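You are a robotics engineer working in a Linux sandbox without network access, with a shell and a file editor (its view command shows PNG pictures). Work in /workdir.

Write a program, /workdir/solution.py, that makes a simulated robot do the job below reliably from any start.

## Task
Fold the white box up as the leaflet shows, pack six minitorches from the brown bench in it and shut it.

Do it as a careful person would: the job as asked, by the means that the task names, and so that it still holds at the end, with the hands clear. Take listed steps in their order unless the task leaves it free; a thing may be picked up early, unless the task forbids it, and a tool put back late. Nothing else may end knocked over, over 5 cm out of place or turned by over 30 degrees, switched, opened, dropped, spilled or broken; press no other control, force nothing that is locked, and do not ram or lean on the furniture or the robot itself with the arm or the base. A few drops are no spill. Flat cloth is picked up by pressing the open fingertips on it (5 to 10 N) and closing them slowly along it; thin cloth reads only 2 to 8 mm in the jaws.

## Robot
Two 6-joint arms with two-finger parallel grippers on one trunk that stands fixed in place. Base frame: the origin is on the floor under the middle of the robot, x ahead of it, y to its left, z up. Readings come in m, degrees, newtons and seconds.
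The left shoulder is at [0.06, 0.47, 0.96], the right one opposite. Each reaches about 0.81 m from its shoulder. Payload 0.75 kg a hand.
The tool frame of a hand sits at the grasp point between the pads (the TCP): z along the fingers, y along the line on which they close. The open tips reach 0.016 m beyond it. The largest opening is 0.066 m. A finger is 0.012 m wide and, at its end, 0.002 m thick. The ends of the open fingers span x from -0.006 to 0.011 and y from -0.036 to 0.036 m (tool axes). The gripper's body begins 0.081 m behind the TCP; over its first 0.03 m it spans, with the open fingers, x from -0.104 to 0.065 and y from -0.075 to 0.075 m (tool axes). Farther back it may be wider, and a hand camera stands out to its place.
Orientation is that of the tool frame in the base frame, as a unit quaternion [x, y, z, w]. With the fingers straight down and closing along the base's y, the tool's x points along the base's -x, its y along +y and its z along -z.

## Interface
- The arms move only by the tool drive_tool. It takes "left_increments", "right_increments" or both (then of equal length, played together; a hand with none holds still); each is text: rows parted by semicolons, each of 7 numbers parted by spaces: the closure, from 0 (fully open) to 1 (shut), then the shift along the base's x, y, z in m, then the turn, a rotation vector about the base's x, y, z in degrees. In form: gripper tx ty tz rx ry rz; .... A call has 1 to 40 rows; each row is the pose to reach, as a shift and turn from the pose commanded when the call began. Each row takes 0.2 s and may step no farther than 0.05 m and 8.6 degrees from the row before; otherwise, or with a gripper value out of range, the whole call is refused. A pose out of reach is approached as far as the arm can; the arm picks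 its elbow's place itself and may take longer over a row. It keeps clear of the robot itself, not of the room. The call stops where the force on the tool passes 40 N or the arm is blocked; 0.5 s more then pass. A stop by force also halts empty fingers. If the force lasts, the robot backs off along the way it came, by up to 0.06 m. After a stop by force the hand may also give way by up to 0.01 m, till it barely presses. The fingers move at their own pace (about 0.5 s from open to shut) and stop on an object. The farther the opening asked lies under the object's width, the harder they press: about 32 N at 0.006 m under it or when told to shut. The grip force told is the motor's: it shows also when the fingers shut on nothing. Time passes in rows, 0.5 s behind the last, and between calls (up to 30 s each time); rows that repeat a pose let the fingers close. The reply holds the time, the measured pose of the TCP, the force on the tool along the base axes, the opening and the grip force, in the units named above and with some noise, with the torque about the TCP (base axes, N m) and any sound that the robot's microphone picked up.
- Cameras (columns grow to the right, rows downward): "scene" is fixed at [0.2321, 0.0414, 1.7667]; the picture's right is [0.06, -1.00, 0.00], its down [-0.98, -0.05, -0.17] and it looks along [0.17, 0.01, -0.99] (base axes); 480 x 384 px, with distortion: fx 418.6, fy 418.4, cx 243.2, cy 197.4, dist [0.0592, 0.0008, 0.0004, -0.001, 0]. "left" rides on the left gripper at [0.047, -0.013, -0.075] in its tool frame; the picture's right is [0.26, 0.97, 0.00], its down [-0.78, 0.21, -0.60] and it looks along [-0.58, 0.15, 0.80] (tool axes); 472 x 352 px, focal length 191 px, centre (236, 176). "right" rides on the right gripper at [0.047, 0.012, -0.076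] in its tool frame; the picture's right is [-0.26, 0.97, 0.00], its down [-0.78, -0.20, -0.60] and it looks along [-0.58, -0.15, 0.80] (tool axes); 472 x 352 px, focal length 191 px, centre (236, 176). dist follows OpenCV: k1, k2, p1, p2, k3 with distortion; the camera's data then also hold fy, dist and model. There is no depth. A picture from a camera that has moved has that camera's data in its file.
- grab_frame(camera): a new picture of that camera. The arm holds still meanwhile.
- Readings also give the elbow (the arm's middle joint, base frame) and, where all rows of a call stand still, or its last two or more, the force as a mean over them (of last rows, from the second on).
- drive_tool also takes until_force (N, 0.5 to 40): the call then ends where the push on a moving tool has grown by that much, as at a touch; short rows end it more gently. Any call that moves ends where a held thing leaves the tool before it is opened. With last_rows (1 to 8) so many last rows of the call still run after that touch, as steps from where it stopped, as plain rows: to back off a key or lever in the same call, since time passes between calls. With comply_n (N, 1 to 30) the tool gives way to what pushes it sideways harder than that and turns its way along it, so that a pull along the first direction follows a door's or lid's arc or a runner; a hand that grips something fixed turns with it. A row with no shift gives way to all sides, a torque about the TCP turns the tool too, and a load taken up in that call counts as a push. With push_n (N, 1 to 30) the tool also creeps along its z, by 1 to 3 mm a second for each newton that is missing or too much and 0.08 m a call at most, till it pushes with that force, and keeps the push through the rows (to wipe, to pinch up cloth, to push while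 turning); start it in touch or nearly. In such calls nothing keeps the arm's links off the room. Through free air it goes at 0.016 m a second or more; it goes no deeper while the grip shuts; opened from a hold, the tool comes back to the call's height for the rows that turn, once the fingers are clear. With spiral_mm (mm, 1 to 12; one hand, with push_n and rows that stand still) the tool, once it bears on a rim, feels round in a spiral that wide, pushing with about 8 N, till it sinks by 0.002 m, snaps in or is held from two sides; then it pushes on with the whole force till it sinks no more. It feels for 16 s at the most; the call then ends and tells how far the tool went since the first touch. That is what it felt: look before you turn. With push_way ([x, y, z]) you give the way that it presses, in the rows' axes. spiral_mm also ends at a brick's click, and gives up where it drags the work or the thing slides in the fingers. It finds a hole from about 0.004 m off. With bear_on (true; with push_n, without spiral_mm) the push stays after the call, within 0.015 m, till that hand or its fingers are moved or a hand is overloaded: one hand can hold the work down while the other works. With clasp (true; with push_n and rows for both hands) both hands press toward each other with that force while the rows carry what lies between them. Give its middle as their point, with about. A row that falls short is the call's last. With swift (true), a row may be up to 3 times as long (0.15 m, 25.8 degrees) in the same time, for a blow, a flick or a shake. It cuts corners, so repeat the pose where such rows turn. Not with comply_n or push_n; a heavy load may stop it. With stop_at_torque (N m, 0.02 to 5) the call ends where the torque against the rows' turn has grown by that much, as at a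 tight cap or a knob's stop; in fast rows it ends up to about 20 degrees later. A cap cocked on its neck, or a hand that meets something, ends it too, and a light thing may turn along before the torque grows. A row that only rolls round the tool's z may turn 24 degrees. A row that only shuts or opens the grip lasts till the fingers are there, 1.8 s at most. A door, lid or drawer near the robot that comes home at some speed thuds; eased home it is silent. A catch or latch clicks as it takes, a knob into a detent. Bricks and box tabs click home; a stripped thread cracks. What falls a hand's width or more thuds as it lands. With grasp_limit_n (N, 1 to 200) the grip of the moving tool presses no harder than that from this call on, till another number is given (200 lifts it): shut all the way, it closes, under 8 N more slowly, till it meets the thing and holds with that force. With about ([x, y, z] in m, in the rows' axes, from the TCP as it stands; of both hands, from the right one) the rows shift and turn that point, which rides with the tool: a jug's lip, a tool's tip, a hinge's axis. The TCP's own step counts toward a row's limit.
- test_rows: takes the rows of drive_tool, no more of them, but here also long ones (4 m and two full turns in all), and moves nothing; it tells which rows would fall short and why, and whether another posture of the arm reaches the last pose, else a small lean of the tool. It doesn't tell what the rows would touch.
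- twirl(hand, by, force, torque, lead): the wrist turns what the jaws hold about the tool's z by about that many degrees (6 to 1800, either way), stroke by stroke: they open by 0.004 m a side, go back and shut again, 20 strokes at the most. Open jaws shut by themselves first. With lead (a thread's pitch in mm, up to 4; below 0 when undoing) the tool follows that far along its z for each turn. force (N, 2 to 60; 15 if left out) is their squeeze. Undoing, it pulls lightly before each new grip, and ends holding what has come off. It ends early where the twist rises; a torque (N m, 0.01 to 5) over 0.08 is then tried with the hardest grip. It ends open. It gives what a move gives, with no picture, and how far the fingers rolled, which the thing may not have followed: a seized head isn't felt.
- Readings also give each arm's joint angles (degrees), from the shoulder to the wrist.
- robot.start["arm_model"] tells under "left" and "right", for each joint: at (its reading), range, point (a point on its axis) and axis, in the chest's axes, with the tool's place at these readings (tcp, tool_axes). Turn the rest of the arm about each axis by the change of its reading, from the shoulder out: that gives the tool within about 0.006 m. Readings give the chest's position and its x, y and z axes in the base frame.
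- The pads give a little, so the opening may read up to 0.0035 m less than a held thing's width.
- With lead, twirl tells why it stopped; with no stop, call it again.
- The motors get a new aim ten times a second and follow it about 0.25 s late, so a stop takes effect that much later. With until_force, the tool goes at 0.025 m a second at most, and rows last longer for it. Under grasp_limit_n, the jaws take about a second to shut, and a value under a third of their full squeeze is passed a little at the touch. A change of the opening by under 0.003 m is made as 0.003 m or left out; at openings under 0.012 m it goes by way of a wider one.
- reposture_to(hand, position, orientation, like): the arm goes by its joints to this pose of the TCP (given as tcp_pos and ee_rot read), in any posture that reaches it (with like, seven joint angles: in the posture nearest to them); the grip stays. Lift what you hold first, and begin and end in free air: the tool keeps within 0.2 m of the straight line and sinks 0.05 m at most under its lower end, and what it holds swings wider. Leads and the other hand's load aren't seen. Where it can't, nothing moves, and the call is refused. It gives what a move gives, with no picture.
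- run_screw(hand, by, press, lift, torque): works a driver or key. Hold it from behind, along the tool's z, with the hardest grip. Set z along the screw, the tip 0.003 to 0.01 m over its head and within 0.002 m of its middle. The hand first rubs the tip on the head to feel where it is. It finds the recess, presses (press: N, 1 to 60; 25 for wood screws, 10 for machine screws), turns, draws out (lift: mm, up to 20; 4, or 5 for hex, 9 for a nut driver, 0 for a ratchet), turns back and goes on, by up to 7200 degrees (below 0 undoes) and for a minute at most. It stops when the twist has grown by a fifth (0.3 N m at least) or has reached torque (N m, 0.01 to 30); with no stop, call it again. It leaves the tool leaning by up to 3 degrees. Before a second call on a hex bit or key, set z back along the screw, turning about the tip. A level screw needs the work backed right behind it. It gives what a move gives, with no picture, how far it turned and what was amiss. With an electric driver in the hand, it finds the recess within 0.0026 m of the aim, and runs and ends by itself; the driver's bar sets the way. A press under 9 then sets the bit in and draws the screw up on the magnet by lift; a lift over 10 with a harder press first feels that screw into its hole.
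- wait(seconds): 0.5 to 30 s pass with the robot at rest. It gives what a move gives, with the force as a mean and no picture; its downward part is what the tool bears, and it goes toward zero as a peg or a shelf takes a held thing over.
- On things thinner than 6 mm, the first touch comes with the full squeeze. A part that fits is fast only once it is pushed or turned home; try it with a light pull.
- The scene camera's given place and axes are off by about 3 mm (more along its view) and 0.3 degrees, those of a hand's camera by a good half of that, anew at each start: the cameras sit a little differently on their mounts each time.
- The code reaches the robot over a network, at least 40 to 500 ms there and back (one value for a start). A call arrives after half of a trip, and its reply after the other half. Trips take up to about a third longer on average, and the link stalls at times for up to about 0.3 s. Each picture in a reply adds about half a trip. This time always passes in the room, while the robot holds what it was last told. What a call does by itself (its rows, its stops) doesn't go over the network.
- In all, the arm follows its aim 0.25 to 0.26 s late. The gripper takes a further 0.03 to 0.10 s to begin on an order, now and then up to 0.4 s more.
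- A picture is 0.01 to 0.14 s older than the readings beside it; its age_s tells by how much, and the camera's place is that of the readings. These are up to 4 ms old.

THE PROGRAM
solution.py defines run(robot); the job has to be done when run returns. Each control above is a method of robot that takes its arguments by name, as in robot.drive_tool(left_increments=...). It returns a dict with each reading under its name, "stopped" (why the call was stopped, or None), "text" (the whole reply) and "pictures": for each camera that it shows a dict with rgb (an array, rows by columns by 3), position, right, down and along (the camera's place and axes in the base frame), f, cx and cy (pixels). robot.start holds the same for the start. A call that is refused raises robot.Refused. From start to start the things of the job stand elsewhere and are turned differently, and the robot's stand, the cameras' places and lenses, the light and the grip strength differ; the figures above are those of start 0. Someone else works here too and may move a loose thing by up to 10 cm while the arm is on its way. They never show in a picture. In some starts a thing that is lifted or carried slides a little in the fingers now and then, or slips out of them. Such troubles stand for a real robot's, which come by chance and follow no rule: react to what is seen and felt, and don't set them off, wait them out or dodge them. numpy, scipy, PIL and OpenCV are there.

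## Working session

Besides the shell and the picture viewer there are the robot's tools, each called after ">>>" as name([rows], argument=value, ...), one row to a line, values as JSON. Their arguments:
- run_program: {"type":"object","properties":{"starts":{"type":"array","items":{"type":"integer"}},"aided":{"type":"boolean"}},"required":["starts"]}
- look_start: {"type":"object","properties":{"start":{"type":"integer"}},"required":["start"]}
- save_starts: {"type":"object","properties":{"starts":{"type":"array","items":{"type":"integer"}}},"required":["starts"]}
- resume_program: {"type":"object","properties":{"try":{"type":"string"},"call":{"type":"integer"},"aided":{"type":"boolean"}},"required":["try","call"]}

Start 0 reads:
time_s: 0.0
left_tcp_pos: [0.3384, 0.1014, 0.9883]
left_ee_rot: [0.002, 1.0, 0.01, -0.007]
left_wrist_force: [-0.7, -0.3, -1.4]
left_wrist_torque: [-0.01, 0.02, -0.03]
left_finger_gap: 0.0661
left_grasp_force: 0.0
left_joint angles: [53.0, 22.1, 0.0, 73.2, 0.0, 86.1, 52.7]
left_elbow: [0.161, 0.3361, 1.2159]
right_tcp_pos: [0.3328, -0.2528, 1.0431]
right_ee_rot: [-0.002, 1.0, -0.006, -0.007]
right_wrist_force: [0.2, 0.0, 0.6]
right_wrist_torque: [-0.02, 0.02, -0.01]
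right_finger_gap: 0.0661
right_grasp_force: 0.1
right_joint angles: [38.5, -1.2, 0.0, 94.8, 0.0, 87.6, 38.2]
right_elbow: [0.1019, -0.4369, 1.2611]
chest position: [-0.0001, -0.0001, 0.9601]
chest axes: [[1.0, 0.0, 0.0], [0.0, 1.0, 0.0], [0.0, 0.0, 1.0]]
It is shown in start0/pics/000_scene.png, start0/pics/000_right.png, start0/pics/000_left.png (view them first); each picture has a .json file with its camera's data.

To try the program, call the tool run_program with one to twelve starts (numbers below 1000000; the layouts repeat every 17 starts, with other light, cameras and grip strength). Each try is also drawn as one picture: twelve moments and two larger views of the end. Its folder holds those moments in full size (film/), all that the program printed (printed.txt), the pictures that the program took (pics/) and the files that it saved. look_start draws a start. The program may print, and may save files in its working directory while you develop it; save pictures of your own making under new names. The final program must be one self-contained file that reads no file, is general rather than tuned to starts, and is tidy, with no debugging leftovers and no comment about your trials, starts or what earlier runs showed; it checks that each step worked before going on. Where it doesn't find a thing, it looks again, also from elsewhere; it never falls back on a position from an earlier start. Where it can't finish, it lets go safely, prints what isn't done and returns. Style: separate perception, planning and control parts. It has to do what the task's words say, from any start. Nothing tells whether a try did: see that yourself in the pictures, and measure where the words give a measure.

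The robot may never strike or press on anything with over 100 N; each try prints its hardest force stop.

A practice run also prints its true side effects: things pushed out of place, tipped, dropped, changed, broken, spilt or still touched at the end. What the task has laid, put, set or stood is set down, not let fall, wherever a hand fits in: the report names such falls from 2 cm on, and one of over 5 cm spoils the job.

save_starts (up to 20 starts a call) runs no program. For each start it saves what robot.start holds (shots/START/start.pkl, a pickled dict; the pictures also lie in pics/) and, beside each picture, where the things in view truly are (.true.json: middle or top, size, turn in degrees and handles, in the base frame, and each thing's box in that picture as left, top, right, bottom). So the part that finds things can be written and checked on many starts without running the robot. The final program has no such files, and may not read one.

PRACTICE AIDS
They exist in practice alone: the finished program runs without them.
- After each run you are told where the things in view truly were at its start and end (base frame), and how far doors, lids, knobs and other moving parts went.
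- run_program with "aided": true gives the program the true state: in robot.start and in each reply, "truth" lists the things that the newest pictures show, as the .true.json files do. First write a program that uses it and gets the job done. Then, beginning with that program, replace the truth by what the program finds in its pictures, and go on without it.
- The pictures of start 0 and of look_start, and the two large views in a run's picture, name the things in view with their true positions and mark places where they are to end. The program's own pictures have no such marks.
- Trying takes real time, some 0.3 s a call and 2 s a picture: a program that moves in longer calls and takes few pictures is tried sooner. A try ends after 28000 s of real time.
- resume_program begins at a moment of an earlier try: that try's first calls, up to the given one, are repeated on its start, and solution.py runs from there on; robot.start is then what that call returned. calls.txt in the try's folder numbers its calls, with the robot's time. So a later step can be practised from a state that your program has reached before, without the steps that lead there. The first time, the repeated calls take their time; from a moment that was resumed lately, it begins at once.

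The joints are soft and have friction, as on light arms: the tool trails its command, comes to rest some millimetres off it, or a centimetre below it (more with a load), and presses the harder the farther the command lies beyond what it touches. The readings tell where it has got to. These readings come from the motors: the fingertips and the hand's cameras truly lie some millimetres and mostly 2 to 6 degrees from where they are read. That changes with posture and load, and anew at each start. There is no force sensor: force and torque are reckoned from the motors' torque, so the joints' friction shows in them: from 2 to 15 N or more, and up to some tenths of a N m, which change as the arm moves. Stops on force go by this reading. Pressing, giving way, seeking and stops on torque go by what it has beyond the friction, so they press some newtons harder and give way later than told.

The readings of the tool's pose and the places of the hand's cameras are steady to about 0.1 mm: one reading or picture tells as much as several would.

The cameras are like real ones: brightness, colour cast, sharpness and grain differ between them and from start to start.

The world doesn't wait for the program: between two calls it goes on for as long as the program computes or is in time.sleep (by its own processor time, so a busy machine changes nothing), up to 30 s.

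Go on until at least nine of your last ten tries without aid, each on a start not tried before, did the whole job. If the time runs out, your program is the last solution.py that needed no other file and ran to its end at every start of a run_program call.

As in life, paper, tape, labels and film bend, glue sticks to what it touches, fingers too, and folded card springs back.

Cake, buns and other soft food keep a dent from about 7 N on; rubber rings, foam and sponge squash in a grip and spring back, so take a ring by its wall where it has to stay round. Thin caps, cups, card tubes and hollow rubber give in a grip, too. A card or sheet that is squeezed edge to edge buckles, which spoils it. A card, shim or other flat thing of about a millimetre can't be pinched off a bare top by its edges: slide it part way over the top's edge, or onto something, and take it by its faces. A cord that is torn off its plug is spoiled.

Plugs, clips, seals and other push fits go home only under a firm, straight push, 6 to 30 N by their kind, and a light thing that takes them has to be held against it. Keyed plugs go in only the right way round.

```bash
cd /workdir; ls -laR . | head -50; for f in start0/pics/*.json; do echo $f; cat $f; echo; done; nproc; free -g; python3 -V
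```

```text
.:
total 16
drwxr-xr-x  4 agent agent 4096 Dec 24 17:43 .
drwxr-xr-x 22 root  root  4096 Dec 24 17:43 ..
drwxr-xr-x  2 agent agent 4096 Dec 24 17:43 pics
drwxr-xr-x  3 agent agent 4096 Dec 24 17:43 start0

./pics:
total 8
drwxr-xr-x 2 agent agent 4096 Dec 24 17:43 .
drwxr-xr-x 4 agent agent 4096 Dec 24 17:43 ..

./start0:
total 12
drwxr-xr-x 3 agent agent 4096 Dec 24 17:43 .
drwxr-xr-x 4 agent agent 4096 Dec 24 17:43 ..
drwxr-xr-x 2 agent agent 4096 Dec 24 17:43 pics

./start0/pics:
total 768
drwxr-xr-x 2 agent agent   4096 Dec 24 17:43 .
drwxr-xr-x 3 agent agent   4096 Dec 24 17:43 ..
-rw-r--r-- 1 agent agent    198 Jan  1  1970 000_left.json
-rw-r--r-- 1 agent agent 255414 Jan  1  1970 000_left.png
-rw-r--r-- 1 agent agent    201 Jan  1  1970 000_right.json
-rw-r--r-- 1 agent agent 220483 Jan  1  1970 000_right.png
-rw-r--r-- 1 agent agent    275 Jan  1  1970 000_scene.json
-rw-r--r-- 1 agent agent 285194 Jan  1  1970 000_scene.png
start0/pics/000_left.json
{"position": [0.2934, 0.0873, 1.0635], "right": [-0.2532, 0.9672, 0.0212], "down": [0.7848, 0.1926, 0.5891], "along": [0.5657, 0.1658, -0.8078], "f": 191.3, "cx": 236.0, "cy": 176.0, "age_s": 0.018}
start0/pics/000_right.json
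{"position": [0.2868, -0.2399, 1.1192], "right": [0.2516, 0.9677, -0.0158], "down": [0.7855, -0.1946, 0.5875], "along": [0.5654, -0.1603, -0.8091], "f": 191.3, "cx": 236.0, "cy": 176.0, "age_s": 0.029}
start0/pics/000_scene.json
{"position": [0.2321, 0.0414, 1.7667], "right": [0.0556, -0.9985, 0.0], "down": [-0.9841, -0.0548, -0.1687], "along": [0.1684, 0.0094, -0.9857], "f": 418.6, "cx": 243.2, "cy": 197.4, "fy": 418.4, "dist": [0.0592, 0.0008, 0.0004, -0.001, 0], "model": "radial", "age_s": 0.042}
2
               total        used        free      shared  buff/cache   available
Mem:               3           0           3           0           0           3
Swap:              0           0           0
Python 3.13.15
```

View /workdir/start0/pics/000_scene.png

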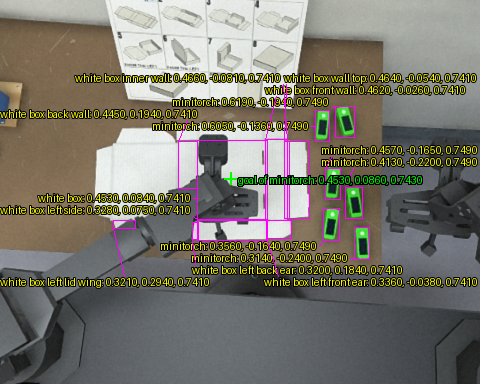

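View /workdir/start0/pics/000_right.png

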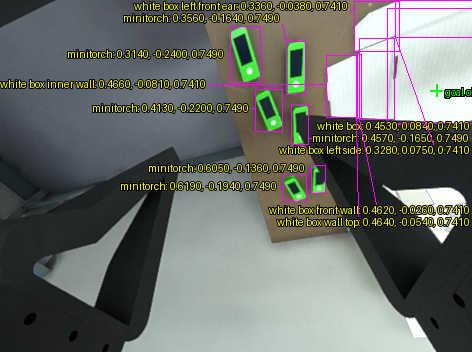

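View /workdir/start0/pics/000_left.png

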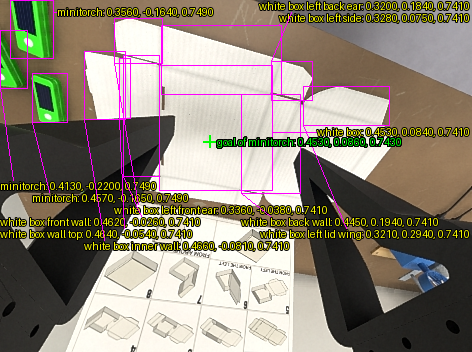

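>>> save_starts(starts=[0,1,2,3,4,5,6,7,8,9,10,11,12,13,14,15,16])

```text
shots/0: start.pkl, pics/000_scene.true.json, pics/000_right.true.json, pics/000_left.true.json
shots/1: start.pkl, pics/000_scene.true.json, pics/000_right.true.json, pics/000_left.true.json
shots/2: start.pkl, pics/000_scene.true.json, pics/000_right.true.json, pics/000_left.true.json
shots/3: start.pkl, pics/000_scene.true.json, pics/000_right.true.json, pics/000_left.true.json
shots/4: start.pkl, pics/000_scene.true.json, pics/000_right.true.json, pics/000_left.true.json
shots/5: start.pkl, pics/000_scene.true.json, pics/000_right.true.json, pics/000_left.true.json
shots/6: start.pkl, pics/000_scene.true.json, pics/000_right.true.json, pics/000_left.true.json
shots/7: start.pkl, pics/000_scene.true.json, pics/000_right.true.json, pics/000_left.true.json
shots/8: start.pkl, pics/000_scene.true.json, pics/000_right.true.json, pics/000_left.true.json
shots/9: start.pkl, pics/000_scene.true.json, pics/000_right.true.json, pics/000_left.true.json
shots/10: start.pkl, pics/000_scene.true.json, pics/000_right.true.json, pics/000_left.true.json
shots/11: start.pkl, pics/000_scene.true.json, pics/000_right.true.json, pics/000_left.true.json
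shots/12: start.pkl, pics/000_scene.true.json, pics/000_right.true.json, pics/000_left.true.json
shots/13: start.pkl, pics/000_scene.true.json, pics/000_right.true.json, pics/000_left.true.json
shots/14: start.pkl, pics/000_scene.true.json, pics/000_right.true.json, pics/000_left.true.json
shots/15: start.pkl, pics/000_scene.true.json, pics/000_right.true.json, pics/000_left.true.json
shots/16: start.pkl, pics/000_scene.true.json, pics/000_right.true.json, pics/000_left.true.json
```

>>> look_start(start=1)

```text
time_s: 0.0
left_tcp_pos: [0.2877, 0.0315, 1.07]
left_ee_rot: [0.003, 1.0, 0.009, -0.005]
left_wrist_force: [0.4, -1.2, 0.8]
left_wrist_torque: [0.05, -0.03, 0.03]
left_finger_gap: 0.066
left_grasp_force: 0.1
left_joint angles: [62.6, 32.7, 0.0, 40.1, 0.0, 108.6, 62.2]
left_elbow: [0.158, 0.2821, 1.1801]
right_tcp_pos: [0.4225, -0.2913, 0.9702]
right_ee_rot: [-0.003, 1.0, -0.005, -0.009]
right_wrist_force: [0.3, 0.1, -1.0]
right_wrist_torque: [-0.01, 0.05, 0.01]
right_finger_gap: 0.066
right_grasp_force: 0.1
right_joint angles: [26.3, 11.3, 0.0, 92.7, 0.0, 77.2, 26.0]
right_elbow: [0.1651, -0.418, 1.243]
chest position: [0.0, -0.0001, 0.96]
chest axes: [[1.0, 0.0, 0.0], [0.0, 1.0, 0.0], [0.0, 0.0, 1.0]]
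pictures: runs/002_start1/pics/000_scene.png, runs/002_start1/pics/000_right.png, runs/002_start1/pics/000_left.png
```

```bash
cd /workdir; ls shots/0/pics; cat shots/0/pics/000_scene.true.json; echo; python3 -c "
import pickle
d=pickle.load(open('shots/0/start.pkl','rb'))
for k,v in d.items():
    if k=='pictures':
        for c,p in v.items(): print(c,{a:(b if a!='rgb' else b.shape) for a,b in p.items()})
    else: print(k,':',v)
"
```

```text
000_left.json
000_left.png
000_left.true.json
000_right.json
000_right.png
000_right.true.json
000_scene.json
000_scene.png
000_scene.true.json
{"time_s": 0.0, "things": [{"name": "white box", "centre": [0.453, 0.084, 0.741], "size": [0.203, 0.173, 0.003], "yaw": 4.0, "tilt": 0, "foot_top_z": [0.74, 0.743], "box": [197, 140, 267, 220]}, {"name": "minitorch", "centre": [0.413, -0.22, 0.749], "size": [0.074, 0.03, 0.019], "yaw": 10.0, "tilt": 0, "foot_top_z": [0.74, 0.759], "box": [345, 187, 362, 218]}, {"name": "white box inside", "top": [0.453, 0.086, 0.743], "size": [0.176, 0.136], "yaw": 4.0}, {"name": "minitorch", "centre": [0.619, -0.194, 0.749], "size": [0.074, 0.03, 0.019], "yaw": 16.0, "tilt": 0, "foot_top_z": [0.74, 0.759], "box": [335, 106, 354, 137]}, {"name": "minitorch", "centre": [0.356, -0.164, 0.749], "size": [0.074, 0.03, 0.019], "yaw": -7.0, "tilt": 0, "foot_top_z": [0.74, 0.759], "box": [323, 208, 339, 240]}, {"name": "minitorch", "centre": [0.314, -0.24, 0.749], "size": [0.074, 0.03, 0.019], "yaw": 4.0, "tilt": 0, "foot_top_z": [0.74, 0.759], "box": [354, 227, 369, 259]}, {"name": "minitorch", "centre": [0.605, -0.136, 0.749], "size": [0.074, 0.03, 0.019], "yaw": -3.0, "tilt": 0, "foot_top_z": [0.74, 0.759], "box": [315, 110, 329, 141]}, {"name": "minitorch", "centre": [0.457, -0.165, 0.749], "size": [0.074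, 0.03, 0.019], "yaw": -4.0, "tilt": 0, "foot_top_z": [0.74, 0.759], "box": [325, 168, 340, 199]}, {"name": "white box left side", "centre": [0.328, 0.075, 0.741], "moves": "turns", "axis": [-0.08, 1.0, 0.0], "pivot": [0.352, 0.076, 0.741], "now": 0.0, "shut_open": [90.0, 0.0], "box": [197, 219, 267, 240]}, {"name": "white box left back ear", "centre": [0.32, 0.184, 0.741], "handles": [[0.328, 0.206, 0.741]], "moves": "turns", "axis": [1.0, 0.08, 0.0], "pivot": [0.321, 0.157, 0.741], "now": 0.0, "shut_open": [90.0, 0.0], "box": [192, 222, 198, 239]}, {"name": "white box left front ear", "centre": [0.336, -0.038, 0.741], "handles": [[0.348, -0.06, 0.741]], "moves": "turns", "axis": [-1.0, -0.08, 0.0], "pivot": [0.334, -0.008, 0.741], "now": -0.0, "shut_open": [90.0, 0.0], "box": [266, 220, 291, 238]}, {"name": "white box back wall", "centre": [0.445, 0.194, 0.741], "moves": "turns", "axis": [1.0, 0.08, 0.0], "pivot": [0.447, 0.17, 0.741], "now": -0.0, "shut_open": [90.0, 0.0], "box": [178, 141, 197, 188]}, {"name": "white box front wall", "centre": [0.462, -0.026, 0.741], "moves": "turns", "axis": [-1.0, -0.08, 0.0], "pivot": [0.46, -0.002, 0.741], "now": -0.0, "shut_open": [90.0, 0.0], "box": [265, 139, 287, 220]}, {"name": "white box left lid wing", "centre": [0.321, 0.294, 0.741], "handles": [[0.307, 0.304, 0.741]], "moves": "turns", "axis": [-0.08, 1.0, 0.0], "pivot": [0.34, 0.292, 0.741], "now": 0.0, "shut_open": [90.0, 0.0], "box": [113, 220, 135, 228]}, {"name": "white box wall top", "centre": [0.464, -0.054, 0.741], "moves": "turns", "axis": [-1.0, -0.08, 0.0], "pivot": [0.463, -0.05, 0.741], "now": -0.0, "shut_open": [90.0, 0.0], "box": [284, 141, 289, 218]}, {"name": "white box inner wall", "centre": [0.466, -0.081, 0.741], "handles": [[0.467, -0.096, 0.741]], "moves":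 "turns", "axis": [-1.0, -0.08, 0.0], "pivot": [0.464, -0.057, 0.741], "now": -0.0, "shut_open": [90.0, 0.0], "box": [287, 141, 309, 218]}]}
stopped : None
text : time_s: 0.0
left_tcp_pos: [0.3384, 0.1014, 0.9883]
left_ee_rot: [0.002, 1.0, 0.01, -0.007]
left_wrist_force: [-0.7, -0.3, -1.4]
left_wrist_torque: [-0.01, 0.02, -0.03]
left_finger_gap: 0.0661
left_grasp_force: 0.0
left_joint angles: [53.0, 22.1, 0.0, 73.2, 0.0, 86.1, 52.7]
left_elbow: [0.161, 0.3361, 1.2159]
right_tcp_pos: [0.3328, -0.2528, 1.0431]
right_ee_rot: [-0.002, 1.0, -0.006, -0.007]
right_wrist_force: [0.2, 0.0, 0.6]
right_wrist_torque: [-0.02, 0.02, -0.01]
right_finger_gap: 0.0661
right_grasp_force: 0.1
right_joint angles: [38.5, -1.2, 0.0, 94.8, 0.0, 87.6, 38.2]
right_elbow: [0.1019, -0.4369, 1.2611]
chest position: [-0.0001, -0.0001, 0.9601]
chest axes: [[1.0, 0.0, 0.0], [0.0, 1.0, 0.0], [0.0, 0.0, 1.0]]
time_s : 0.0
left_tcp_pos : [0.3384, 0.1014, 0.9883]
left_ee_rot : [0.002, 1.0, 0.01, -0.007]
left_wrist_force : [-0.7, -0.3, -1.4]
left_wrist_torque : [-0.01, 0.02, -0.03]
left_finger_gap : 0.0661
left_grasp_force : 0.0
left_joint angles : [53.0, 22.1, 0.0, 73.2, 0.0, 86.1, 52.7]
left_elbow : [0.161, 0.3361, 1.2159]
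right_tcp_pos : [0.3328, -0.2528, 1.0431]
right_ee_rot : [-0.002, 1.0, -0.006, -0.007]
right_wrist_force : [0.2, 0.0, 0.6]
right_wrist_torque : [-0.02, 0.02, -0.01]
right_finger_gap : 0.0661
right_grasp_force : 0.1
right_joint angles : [38.5, -1.2, 0.0, 94.8, 0.0, 87.6, 38.2]
right_elbow : [0.1019, -0.4369, 1.2611]
chest position : [-0.0001, -0.0001, 0.9601]
chest axes : [[1.0, 0.0, 0.0], [0.0, 1.0, 0.0], [0.0, 0.0, 1.0]]
scene {'position': array([0.2321, 0.0414, 1.7667]), 'right': array([ 0.0556, -0.9985,  0.    ]), 'down': array([-0.9841, -0.0548, -0.1687]), 'along': array([ 0.1684,  0.0094, -0.9857]), 'f': 418.6, 'cx': 243.2, 'cy': 197.4, 'fy': 418.4, 'dist': array([ 0.0592,  0.0008,  0.0004, -0.001 ,  0.    ]), 'model': 'radial', 'age_s': 0.042, 'rgb': (384, 480, 3)}
right {'position': array([ 0.2868, -0.2399,  1.1192]), 'right': array([ 0.2516,  0.9677, -0.0158]), 'down': array([ 0.7855, -0.1946,  0.5875]), 'along': array([ 0.5654, -0.1603, -0.8091]), 'f': 191.3, 'cx': 236.0, 'cy': 176.0, 'age_s': 0.029, 'rgb': (352, 472, 3)}
left {'position': array([0.2934, 0.0873, 1.0635]), 'right': array([-0.2532,  0.9672,  0.0212]), 'down': array([0.7848, 0.1926, 0.5891]), 'along': array([ 0.5657,  0.1658, -0.8078]), 'f': 191.3, 'cx': 236.0, 'cy': 176.0, 'age_s': 0.018, 'rgb': (352, 472, 3)}
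arm_model : {'left': {'at': [52.95, 22.08, 0.0, 73.21, 0.01, 86.06, 52.75], 'range': [[-175.0, 175.0], [-104.0, 70.0], [0.0, 0.0], [2.0, 178.0], [-175.0, 175.0], [-105.0, 126.0], [-175.0, 175.0]], 'point': [[0.06, 0.47, -0.0481], [0.06, 0.47, 0.0], [0.06, 0.47, 0.0], [0.1612, 0.336, 0.2556], [0.2812, 0.177, 0.2372], [0.3412, 0.0975, 0.228], [0.3397, 0.0995, 0.1233]], 'axis': [[0.0, 0.0, -1.0], [0.7981, 0.6025, 0.0], [0.0, 0.0, 0.0], [0.7981, 0.6025, 0.0], [-0.5999, 0.7947, 0.0922], [0.7981, 0.6025, -0.0001], [0.0143, -0.0187, 0.9997]], 'slides': [False, False, False, False, False, False, False], 'tcp': [0.3384, 0.1013, 0.0283], 'tool_axes': [[-0.9999, 0.0027, 0.0136], [0.0029, 0.9998, 0.0187], [-0.0135, 0.0187, -0.9997]]}, 'right': {'at': [38.53, -1.24, 0.0, 94.77, -0.02, 87.58, 38.25], 'range': [[-175.0, 175.0], [-104.0, 70.0], [0.0, 0.0], [2.0, 178.0], [-175.0, 175.0], [-105.0, 126.0], [-175.0, 175.0]], 'point': [[0.06, -0.47, -0.048], [0.06, -0.47, 0.0], [0.06, -0.47, 0.0], [0.1015, -0.437, 0.3012], [0.2577, -0.3126, 0.2889], [0.3358, -0.2504, 0.2827], [0.3342, -0.2517, 0.178]], 'axis': [[0.0, 0.0, 1.0], [-0.6229, 0.7823, 0.0], [0.0, 0.0, 0.0], [-0.6229, 0.7823, 0.0], [0.7808, 0.6217, -0.0616], [-0.6229, 0.7823, -0.0003], [-0.0151, -0.0124, -0.9998]], 'slides': [False, False, False, False, False, False, False], 'tcp': [0.3328, -0.2529, 0.083], 'tool_axes': [[-0.9999, -0.004, 0.0143], [-0.0042, 0.9999, -0.0123], [-0.0143, -0.0124, -0.9998]]}}
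```

```bash
cd /workdir; mkdir -p v; python3 -c "
from PIL import Image
W=Image.new('RGB',(480*4,384*3))
for i in range(12):
    W.paste(Image.open(f'shots/{i}/pics/000_scene.png'),((i%4)*480,(i//4)*384))
W.save('v/a.png')
"
```

```text
(no output)
```

View /workdir/v/a.png

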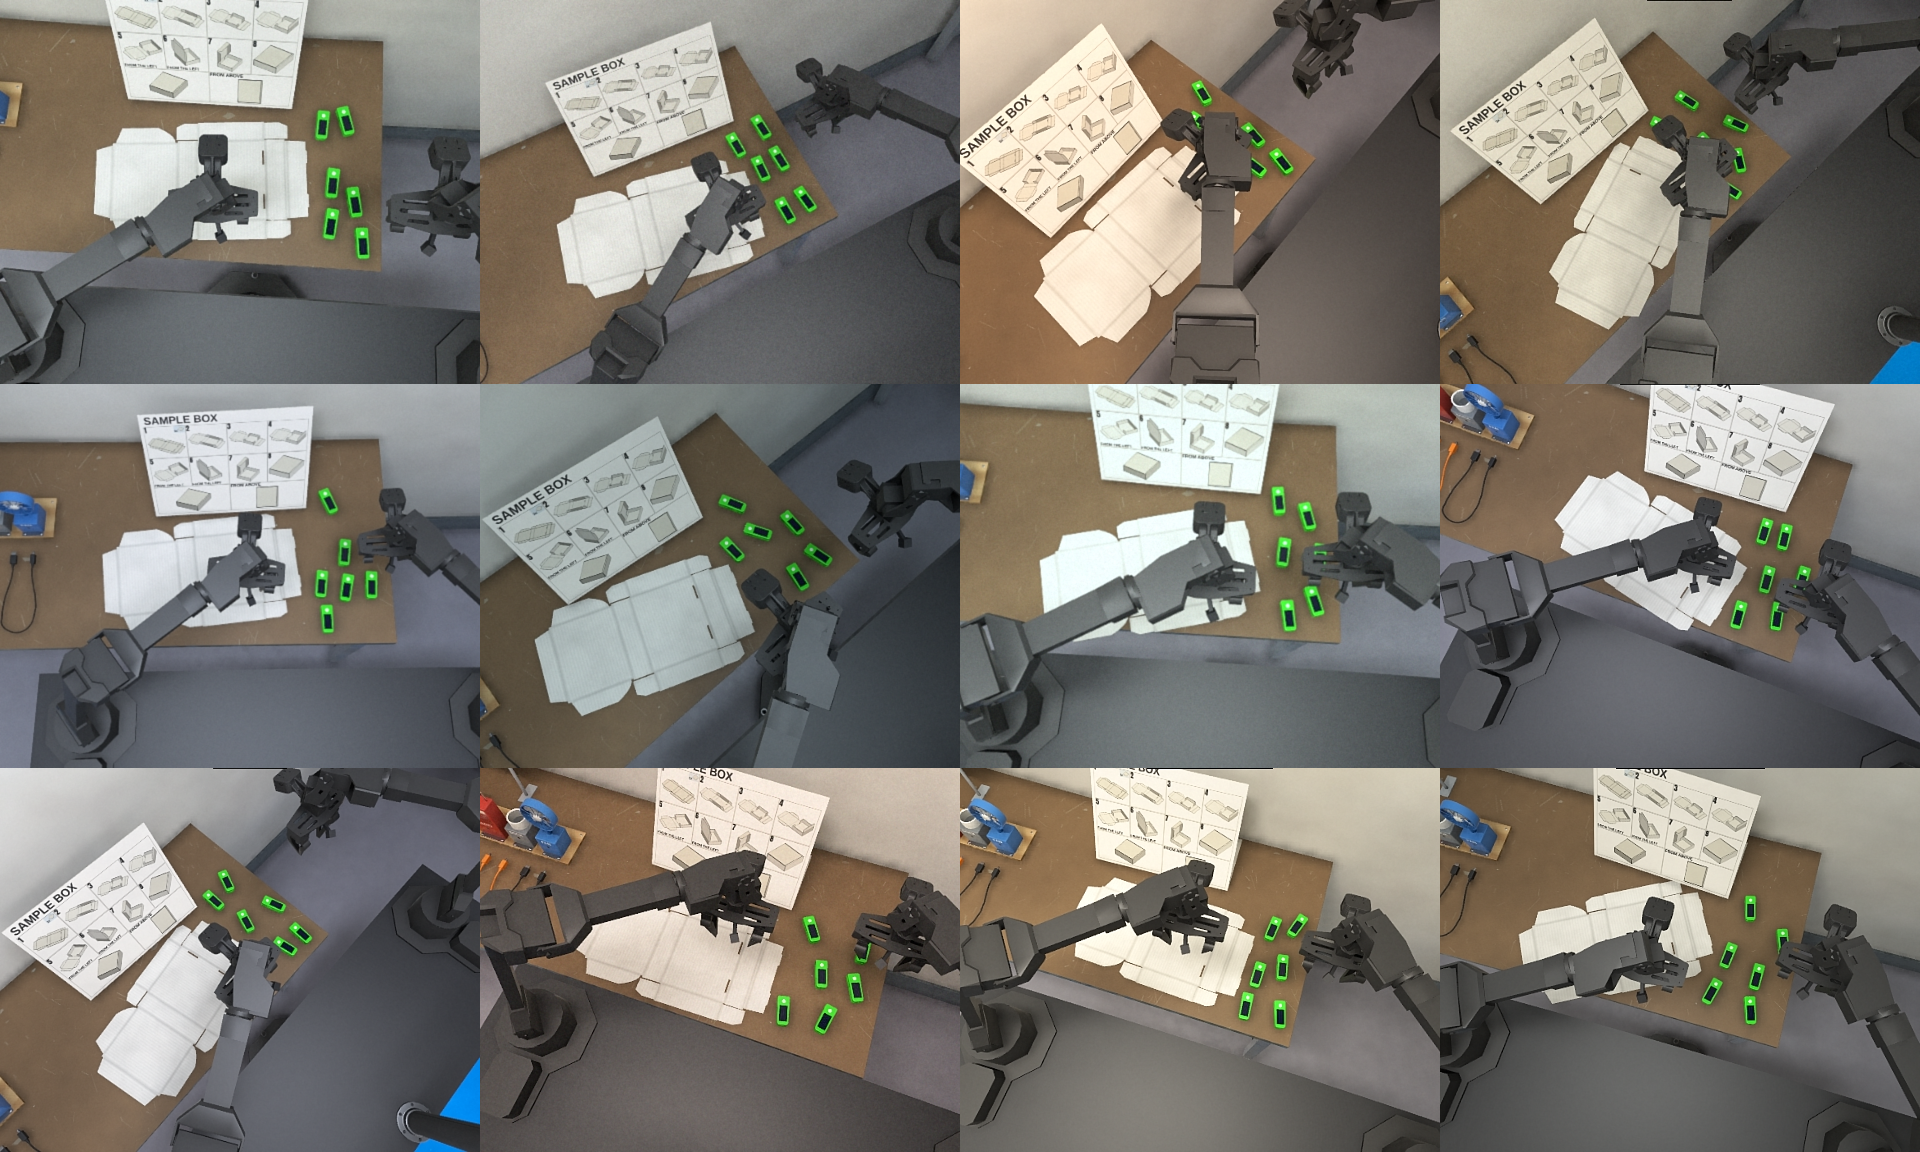

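```bash
cd /workdir; python3 -c "
import json,pickle,numpy as np
for i in range(17):
    T={}
    tor=set()
    for c in ['scene','left','right']:
        for t in json.load(open(f'shots/{i}/pics/000_{c}.true.json'))['things']:
            if t['name']=='minitorch': tor.add((*t['centre'][:2],t['yaw']))
            else: T[t['name']]=t
    b=T.get('white box')
    d=pickle.load(open(f'shots/{i}/start.pkl','rb'))
    print(i,b and (b['centre'],b['size'],b['yaw']), d['pictures']['scene']['position'],d['pictures']['scene']['f'],d['chest position'],d['arm_model']['left']['point'][1])
    print('    ',sorted(tor))
    print('    ',[n for n in T if not n.startswith('white box')])
"
python3 -c "
import json
T={}
for c in ['scene','left','right']:
    for t in json.load(open(f'/workdir/shots/5/pics/000_{c}.true.json'))['things']:
        T[t['name']]=t
for t in T.values(): print(t)
"
```

```text
0 ([0.453, 0.084, 0.741], [0.203, 0.173, 0.003], 4.0) [0.2321 0.0414 1.7667] 418.6 [-0.0001, -0.0001, 0.9601] [0.06, 0.47, 0.0]
     [(0.314, -0.24, 4.0), (0.356, -0.164, -7.0), (0.413, -0.22, 10.0), (0.457, -0.165, -4.0), (0.605, -0.136, -3.0), (0.619, -0.194, 16.0)]
     []
1 ([0.425, 0.078, 0.741], [0.203, 0.173, 0.003], -12.0) [0.0578 0.1644 2.0864] 518.2 [0.0, -0.0001, 0.96] [0.06, 0.47, 0.0]
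     [(0.326, -0.166, 0.0), (0.328, -0.228, 5.0), (0.461, -0.165, -4.0), (0.464, -0.225, 1.0), (0.554, -0.138, 1.0), (0.57, -0.227, 2.0)]
     []
2 ([0.447, 0.198, 0.741], [0.203, 0.173, 0.003], -2.0) [0.1471 0.3768 1.7617] 424.0 [0.0, -0.0001, 0.96] [0.06, 0.47, 0.0]
     [(0.311, -0.116, -16.0), (0.36, -0.059, -1.0), (0.416, -0.129, -12.0), (0.45, -0.045, -4.0), (0.548, -0.069, 5.0), (0.606, -0.141, -22.0)]
     []
3 ([0.459, 0.229, 0.741], [0.203, 0.173, 0.003], 20.0) [0.2011 0.2993 1.7728] 365.3 [-0.0, -0.0001, 0.96] [0.06, 0.47, 0.0]
     [(0.308, 0.018, 11.0), (0.349, -0.066, -33.0), (0.435, -0.143, 19.0), (0.451, -0.039, -2.0), (0.586, 0.016, 21.0), (0.593, -0.092, 11.0)]
     []
4 ([0.458, 0.152, 0.741], [0.203, 0.173, 0.003], 6.0) [0.0605 0.1216 2.0989] 518.2 [-0.0001, 0.0, 0.96] [0.06, 0.47, 0.0]
     [(0.314, -0.108, 1.0), (0.398, -0.164, -12.0), (0.405, -0.231, -4.0), (0.409, -0.098, -7.0), (0.497, -0.165, -7.0), (0.648, -0.129, 22.0)]
     []
5 ([0.492, 0.245, 0.741], [0.203, 0.173, 0.003], -20.0) [0.2815 0.2566 1.7903] 410.5 [-0.0001, -0.0, 0.9601] [0.06, 0.47, 0.0]
     [(0.373, -0.078, -11.0), (0.382, -0.16, 14.0), (0.493, -0.17, -2.0), (0.535, -0.083, 31.0), (0.541, 0.003, 2.0), (0.641, -0.084, 27.0)]
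     []
6 ([0.413, 0.16, 0.741], [0.203, 0.173, 0.003], 14.0) [0.1008 0.0796 1.7516] 422.2 [-0.0001, -0.0, 0.9599] [0.06, 0.47, 0.0]
     [(0.306, -0.113, 7.0), (0.346, -0.174, 18.0), (0.457, -0.189, -4.0), (0.467, -0.099, -6.0), (0.567, -0.158, 15.0), (0.607, -0.085, 6.0)]
     []
7 ([0.4, 0.202, 0.741], [0.203, 0.173, 0.003], -13.0) [0.1544 0.0751 1.7587] 380.8 [-0.0, 0.0001, 0.9601] [0.06, 0.47, 0.0]
     [(0.319, -0.021, 3.0), (0.35, -0.117, 9.0), (0.436, -0.062, 3.0), (0.468, -0.15, 1.0), (0.563, -0.014, 2.0), (0.567, -0.07, 5.0)]
     []
8 ([0.447, 0.112, 0.741], [0.203, 0.173, 0.003], 9.0) [0.1812 0.2011 1.7954] 364.2 [0.0002, -0.0001, 0.9599] [0.06, 0.47, 0.0]
     [(0.315, -0.227, -3.0), (0.323, -0.162, 8.0), (0.439, -0.246, 16.0), (0.467, -0.144, -22.0), (0.589, -0.129, -2.0), (0.605, -0.206, -24.0)]
     []
9 ([0.363, 0.215, 0.741], [0.203, 0.173, 0.003], 1.0) [-0.0117  0.0302  1.7324] 409.4 [0.0001, 0.0002, 0.96] [0.06, 0.47, 0.0]
     [(0.29, -0.018, 13.0), (0.303, -0.121, -11.0), (0.407, -0.172, 22.0), (0.414, -0.083, 14.0), (0.515, -0.169, 2.0), (0.53, -0.027, 30.0)]
     []
10 ([0.441, 0.169, 0.741], [0.203, 0.173, 0.003], -2.0) [ 0.067  -0.012   1.7509] 375.6 [0.0001, -0.0, 0.9601] [0.06, 0.47, 0.0]
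     [(0.319, -0.052, 4.0), (0.325, -0.145, 14.0), (0.415, -0.06, -1.0), (0.456, -0.12, 10.0), (0.563, -0.066, -7.0), (0.594, -0.131, -19.0)]
     []
11 ([0.45, 0.154, 0.741], [0.203, 0.173, 0.003], 29.0) [ 0.1554 -0.0488  1.7901] 381.3 [0.0, -0.0001, 0.9601] [0.06, 0.47, 0.0]
     [(0.326, -0.194, 17.0), (0.347, -0.081, -14.0), (0.42, -0.189, -1.0), (0.458, -0.099, -7.0), (0.539, -0.238, 18.0), (0.612, -0.125, 14.0)]
     []
12 ([0.415, 0.083, 0.741], [0.203, 0.173, 0.003], -16.0) [-0.3558  1.0233  2.0821] 518.2 [-0.0, -0.0001, 0.9598] [0.06, 0.47, 0.0]
     [(0.334, -0.263, -19.0), (0.359, -0.198, 4.0), (0.431, -0.276, -9.0), (0.461, -0.193, 4.0), (0.582, -0.098, -10.0), (0.624, -0.267, -19.0)]
     []
13 ([0.459, 0.209, 0.741], [0.203, 0.173, 0.003], -22.0) [0.0887 0.6319 1.6437] 388.8 [-0.0001, 0.0001, 0.9601] [0.06, 0.47, 0.0]
     [(0.317, -0.107, -26.0), (0.354, -0.184, 15.0), (0.448, -0.165, 18.0), (0.49, -0.068, -1.0), (0.544, -0.228, -25.0), (0.545, -0.153, 12.0)]
     []
14 ([0.419, 0.134, 0.741], [0.203, 0.173, 0.003], 13.0) [0.2091 0.1716 1.7976] 357.0 [0.0001, 0.0, 0.9601] [0.06, 0.47, 0.0]
     [(0.312, -0.119, -27.0), (0.318, -0.213, -2.0), (0.423, -0.244, 14.0), (0.454, -0.142, 21.0), (0.571, -0.249, 7.0), (0.597, -0.17, 1.0)]
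     []
15 ([0.456, 0.08, 0.741], [0.203, 0.173, 0.003], 13.0) [0.1039 0.6567 1.5772] 391.3 [0.0, 0.0001, 0.9602] [0.06, 0.47, 0.0]
     [(0.318, -0.129, -11.0), (0.348, -0.237, 20.0), (0.449, -0.163, 0.0), (0.454, -0.239, 19.0), (0.593, -0.246, -14.0), (0.599, -0.152, 18.0)]
     []
16 ([0.416, 0.111, 0.741], [0.203, 0.173, 0.003], 17.0) [0.2471 0.863  1.3616] 383.2 [-0.0, 0.0001, 0.9599] [0.06, 0.47, 0.0]
     [(0.319, -0.118, 9.0), (0.324, -0.195, 7.0), (0.45, -0.134, -11.0), (0.469, -0.214, -2.0), (0.555, -0.134, 0.0), (0.628, -0.206, 0.0)]
     []
{'name': 'white box', 'centre': [0.492, 0.245, 0.741], 'size': [0.203, 0.173, 0.003], 'yaw': -20.0, 'tilt': 0, 'foot_top_z': [0.74, 0.743], 'box': [407, 66, 472, 130]}
{'name': 'minitorch', 'centre': [0.373, -0.078, 0.749], 'size': [0.074, 0.03, 0.019], 'yaw': -11.0, 'tilt': 0, 'foot_top_z': [0.74, 0.759], 'box': [271, 83, 293, 127]}
{'name': 'white box inside', 'top': [0.493, 0.246, 0.743], 'size': [0.176, 0.136], 'yaw': -20.0}
{'name': 'white box left front ear', 'centre': [0.336, 0.182, 0.741], 'handles': [[0.337, 0.157, 0.741]], 'moves': 'turns', 'axis': [-0.94, 0.34, 0.0], 'pivot': [0.345, 0.21, 0.741], 'now': -0.0, 'shut_open': [90.0, 0.0], 'box': [415, 29, 469, 65]}
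{'name': 'white box inner wall', 'centre': [0.436, 0.09, 0.741], 'handles': [[0.431, 0.075, 0.741]], 'moves': 'turns', 'axis': [-0.94, 0.34, 0.0], 'pivot': [0.444, 0.112, 0.741], 'now': -0.0, 'shut_open': [90.0, 0.0], 'box': [357, 61, 414, 124]}
{'name': 'white box wall top', 'centre': [0.445, 0.115, 0.741], 'moves': 'turns', 'axis': [-0.94, 0.34, 0.0], 'pivot': [0.446, 0.118, 0.741], 'now': -0.0, 'shut_open': [90.0, 0.0], 'box': [380, 63, 418, 124]}
{'name': 'white box front wall', 'centre': [0.454, 0.141, 0.741], 'moves': 'turns', 'axis': [-0.94, 0.34, 0.0], 'pivot': [0.463, 0.163, 0.741], 'now': -0.0, 'shut_open': [90.0, 0.0], 'box': [384, 61, 445, 126]}
{'name': 'white box left side', 'centre': [0.374, 0.288, 0.741], 'moves': 'turns', 'axis': [0.34, 0.94, 0.0], 'pivot': [0.397, 0.279, 0.741], 'now': 0.0, 'shut_open': [90.0, 0.0], 'box': [446, 32, 472, 72]}
```

```bash
cd /workdir; cat > solution.py <<'EOF'
import numpy as np, pickle, json
from scipy.spatial.transform import Rotation as Rot

def frame(z, y):
    z=np.array(z,float); z/=np.linalg.norm(z)
    y=np.array(y,float); y-=z*(y@z); y/=np.linalg.norm(y)
    return np.column_stack([np.cross(y,z),y,z])

class Arms:
    def __init__(s, robot):
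        s.r=robot; s.last=robot.start
        s.cmd={h:(np.array(s.last[h+'_tcp_pos']),Rot.from_quat(s.last[h+'_ee_rot']).as_matrix()) for h in('left','right')}
        s.g={'left':0,'right':0}
    def move(s, tg, **kw):
        n=1
        for h,(p,R) in tg.items():
            p0,R0=s.cmd[h]
            n=max(n,int(np.ceil(np.linalg.norm(np.array(p)-p0)/0.04)),int(np.ceil(np.degrees(Rot.from_matrix(R@R0.T).magnitude())/8)))
        a={}
        for h,(p,R) in tg.items():
            p0,R0=s.cmd[h]; rv=np.degrees(Rot.from_matrix(R@R0.T).as_rotvec()); d=np.array(p)-p0
            a[h+'_increments']=';'.join(' '.join('%.5f'%v for v in [s.g[h],*(d*k/n),*(rv*k/n)]) for k in range(1,n+1))
            s.cmd[h]=(np.array(p,float),R)
        s.last=s.r.drive_tool(**a,**kw)
        print(s.last['text']); print(list(s.last['pictures']))
        return s.last

def run(robot):
    A=Arms(robot)
    D=frame([0,0,-1],[0,1,0])
    print(robot.start['truth'])
    A.move({'left':([0.3,0.55,1.05],D),'right':([0.3,-0.45,1.05],D)})
    r=robot.grab_frame(camera='scene'); print(r['text']); print(r.keys())
    for t in r['truth']: print(t)
    # hand camera views
    for p,z in [([0.62,0.1,0.92],[1,0,-0.3]),([0.60,0.2,0.95],[1,0,-0.3]),([0.60,0.0,0.95],[1,0,-0.3]),([0.60,0.1,0.85],[1,0,0.]),]:
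        A.move({'left':(p,frame(z,[0,1,0]))})
        r=robot.grab_frame(camera='left')
    for p in [[0.5,0.1,0.92],[0.4,0.1,0.92],[0.4,0.3,0.9],[0.4,-0.0,0.85]]:
        A.move({'left':(p,D)})
        r=robot.grab_frame(camera='left')
EOF
```

```text
(no output)
```

>>> run_program(starts=[0], aided=true)

```text
start 0: the program ran to its end; ended at 22 s after 18 calls; force stops 0; side effects: none; picture: runs/003_start0/film.png
truly, at the start (base frame, m): white box middle [0.453, 0.084, 0.741], turned 4.0 degrees; minitorch middle [0.413, -0.22, 0.749], turned 10.0 degrees; white box inside top [0.453, 0.086, 0.743], turned 4.0 degrees; minitorch middle [0.619, -0.194, 0.749], turned 16.0 degrees; minitorch middle [0.356, -0.164, 0.749], turned -7.0 degrees; minitorch middle [0.314, -0.24, 0.749], turned 4.0 degrees; minitorch middle [0.605, -0.136, 0.749], turned -3.0 degrees; minitorch middle [0.457, -0.165, 0.749], turned -4.0 degrees; white box left side middle [0.328, 0.075, 0.741], turned to 0.0 degrees (shut 90.0, open 0.0); white box left back ear middle [0.32, 0.184, 0.741], turned to 0.0 degrees (shut 90.0, open 0.0); white box left front ear middle [0.336, -0.038, 0.741], turned to -0.0 degrees (shut 90.0, open 0.0); white box back wall middle [0.445, 0.194, 0.741], turned to -0.0 degrees (shut 90.0, open 0.0); white box front wall middle [0.462, -0.026, 0.741], turned to -0.0 degrees (shut 90.0, open 0.0); white box left lid wing middle [0.321, 0.294, 0.741], turned to 0.0 degrees (shut 90.0, open 0.0); white box wall top middle [0.464, -0.054, 0.741], turned to -0.0 degrees (shut 90.0, open 0.0); white box inner wall middle [0.466, -0.081, 0.741], turned to -0.0 degrees (shut 90.0, open 0.0)
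truly, at the end (base frame, m): white box middle [0.453, 0.084, 0.741], turned 4.0 degrees; minitorch middle [0.413, -0.22, 0.749], turned 10.0 degrees; white box inside top [0.453, 0.086, 0.743], turned 4.0 degrees; minitorch middle [0.619, -0.194, 0.749], turned 16.0 degrees; minitorch middle [0.356, -0.164, 0.749], turned -7.0 degrees; minitorch middle [0.314, -0.24, 0.749], turned 4.0 degrees; minitorch middle [0.605, -0.136, 0.749], turned -3.0 degrees; minitorch middle [0.457, -0.165, 0.749], turned -4.0 degrees; white box left front ear middle [0.336, -0.038, 0.741], turned to -0.0 degrees (shut 90.0, open 0.0); white box front wall middle [0.462, -0.026, 0.741], turned to -0.0 degrees (shut 90.0, open 0.0); white box wall top middle [0.464, -0.054, 0.741], turned to -0.0 degrees (shut 90.0, open 0.0); white box left side middle [0.328, 0.075, 0.741], turned to 0.0 degrees (shut 90.0, open 0.0); white box inner wall middle [0.466, -0.081, 0.741], turned to -0.0 degrees (shut 90.0, open 0.0); white box right front ear middle [0.587, -0.019, 0.741], turned to -0.0 degrees (shut 90.0, open 0.0); white box left back ear middle [0.32, 0.184, 0.741], turned to 0.0 degrees (shut 90.0, open 0.0); white box back wall middle [0.445, 0.194, 0.741], turned to -0.0 degrees (shut 90.0, open 0.0)
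truly, parts that move: white box left side turns from 90 (shut) to 0 (open) degrees: 0 at the start, 0 to 0 on the way, 0 at the end; white box left back ear turns from 90 (shut) to 0 (open) degrees: 0 at the start, 0 to 0 on the way, 0 at the end; white box left front ear turns from 90 (shut) to 0 (open) degrees: -0 at the start, -0 to -0 on the way, -0 at the end; white box back wall turns from 90 (shut) to 0 (open) degrees: -0 at the start, -0 to -0 on the way, -0 at the end; white box front wall turns from 90 (shut) to 0 (open) degrees: -0 at the start, -0 to -0 on the way, -0 at the end; white box left lid wing turns from 90 (shut) to 0 (open) degrees: 0 at the start, 0 to 0 on the way, 0 at the end; white box wall top turns from 90 (shut) to 0 (open) degrees: -0 at the start, -0 to -0 on the way, -0 at the end; white box inner wall turns from 90 (shut) to 0 (open) degrees: -0 at the start, -0 to -0 on the way, -0 at the end
t the tool's z of: [210.0, -130.0]
chest position: [-0.0001, -0.0001, 0.9601]
chest axes: [[1.0, 0.0, 0.0], [0.0, 1.0, 0.0], [0.0, 0.0, 1.0]]
[]
time_s: 17.1
left_tcp_pos: [0.4004, 0.1, 0.9127]
left_ee_rot: [0.002, 1.0, 0.004, -0.006]
left_wrist_force: [10.4, -10.7, -0.2]
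left_wrist_torque: [0.0, 0.06, -0.11]
left_finger_gap: 0.0661
left_grasp_force: 0.1
left_joint angles: [47.3, 32.9, 0.0, 70.0, 0.2, 77.8, 47.0]
left_elbow: [0.2041, 0.3132, 1.179]
right_tcp_pos: [0.3016, -0.4477, 1.0526]
right_ee_rot: [-0.001, 1.0, 0.004, -0.001]
right_wrist_force: [4.8, 1.8, 0.9]
right_wrist_torque: [0.01, -0.05, -0.12]
right_finger_gap: 0.0661
right_grasp_force: 0.0
right_joint angles: [4.8, -22.0, 0.0, 113.5, 0.5, 88.5, 4.7]
right_elbow: [0.003, -0.475, 1.26]
left joints allow a turn about the tool's z of: [220.0, -120.0]
chest position: [-0.0001, -0.0001, 0.9601]
chest axes: [[1.0, 0.0, 0.0], [0.0, 1.0, 0.0], [0.0, 0.0, 1.0]]
[]
time_s: 19.2
left_tcp_pos: [0.3986, 0.2996, 0.9001]
left_ee_rot: [-0.002, 1.0, -0.002, -0.005]
left_wrist_force: [8.8, -5.5, -1.6]
left_wrist_torque: [0.06, 0.05, 0.06]
left_finger_gap: 0.0661
left_grasp_force: 0.0
left_joint angles: [26.5, 11.2, 0.0, 107.3, 0.6, 62.0, 26.3]
left_elbow: [0.165, 0.418, 1.243]
right_tcp_pos: [0.3015, -0.4477, 1.0525]
right_ee_rot: [0.0, 1.0, 0.004, -0.001]
right_wrist_force: [4.3, 0.6, 1.3]
right_wrist_torque: [-0.01, -0.06, -0.1]
right_finger_gap: 0.0661
right_grasp_force: 0.1
right_joint angles: [4.8, -22.0, 0.0, 113.6, 0.5, 88.5, 4.7]
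right_elbow: [0.003, -0.475, 1.26]
left joints allow a turn about the tool's z of: [200.0, -150.0]
chest position: [-0.0001, -0.0001, 0.9601]
chest axes: [[1.0, 0.0, 0.0], [0.0, 1.0, 0.0], [0.0, 0.0, 1.0]]
[]
time_s: 21.8
left_tcp_pos: [0.3973, 0.0026, 0.8494]
left_ee_rot: [0.002, 1.0, 0.001, -0.002]
left_wrist_force: [-10.7, 14.7, 0.2]
left_wrist_torque: [0.0, 0.02, -0.1]
left_finger_gap: 0.0661
left_grasp_force: 0.0
left_joint angles: [54.1, 54.7, 0.0, 42.2, 0.1, 83.4, 53.9]
left_elbow: [0.223, 0.2439, 1.0851]
right_tcp_pos: [0.3013, -0.4478, 1.0525]
right_ee_rot: [0.0, 1.0, 0.004, -0.001]
right_wrist_force: [3.3, 1.8, 0.6]
right_wrist_torque: [0.02, -0.04, -0.08]
right_finger_gap: 0.0661
right_grasp_force: 0.1
right_joint angles: [4.8, -22.0, 0.0, 113.6, 0.5, 88.5, 4.7]
right_elbow: [0.003, -0.475, 1.26]
left joints allow a turn about the tool's z of: [230.0, -120.0]
chest position: [-0.0001, -0.0001, 0.9601]
chest axes: [[1.0, 0.0, 0.0], [0.0, 1.0, 0.0], [0.0, 0.0, 1.0]]
[]
```

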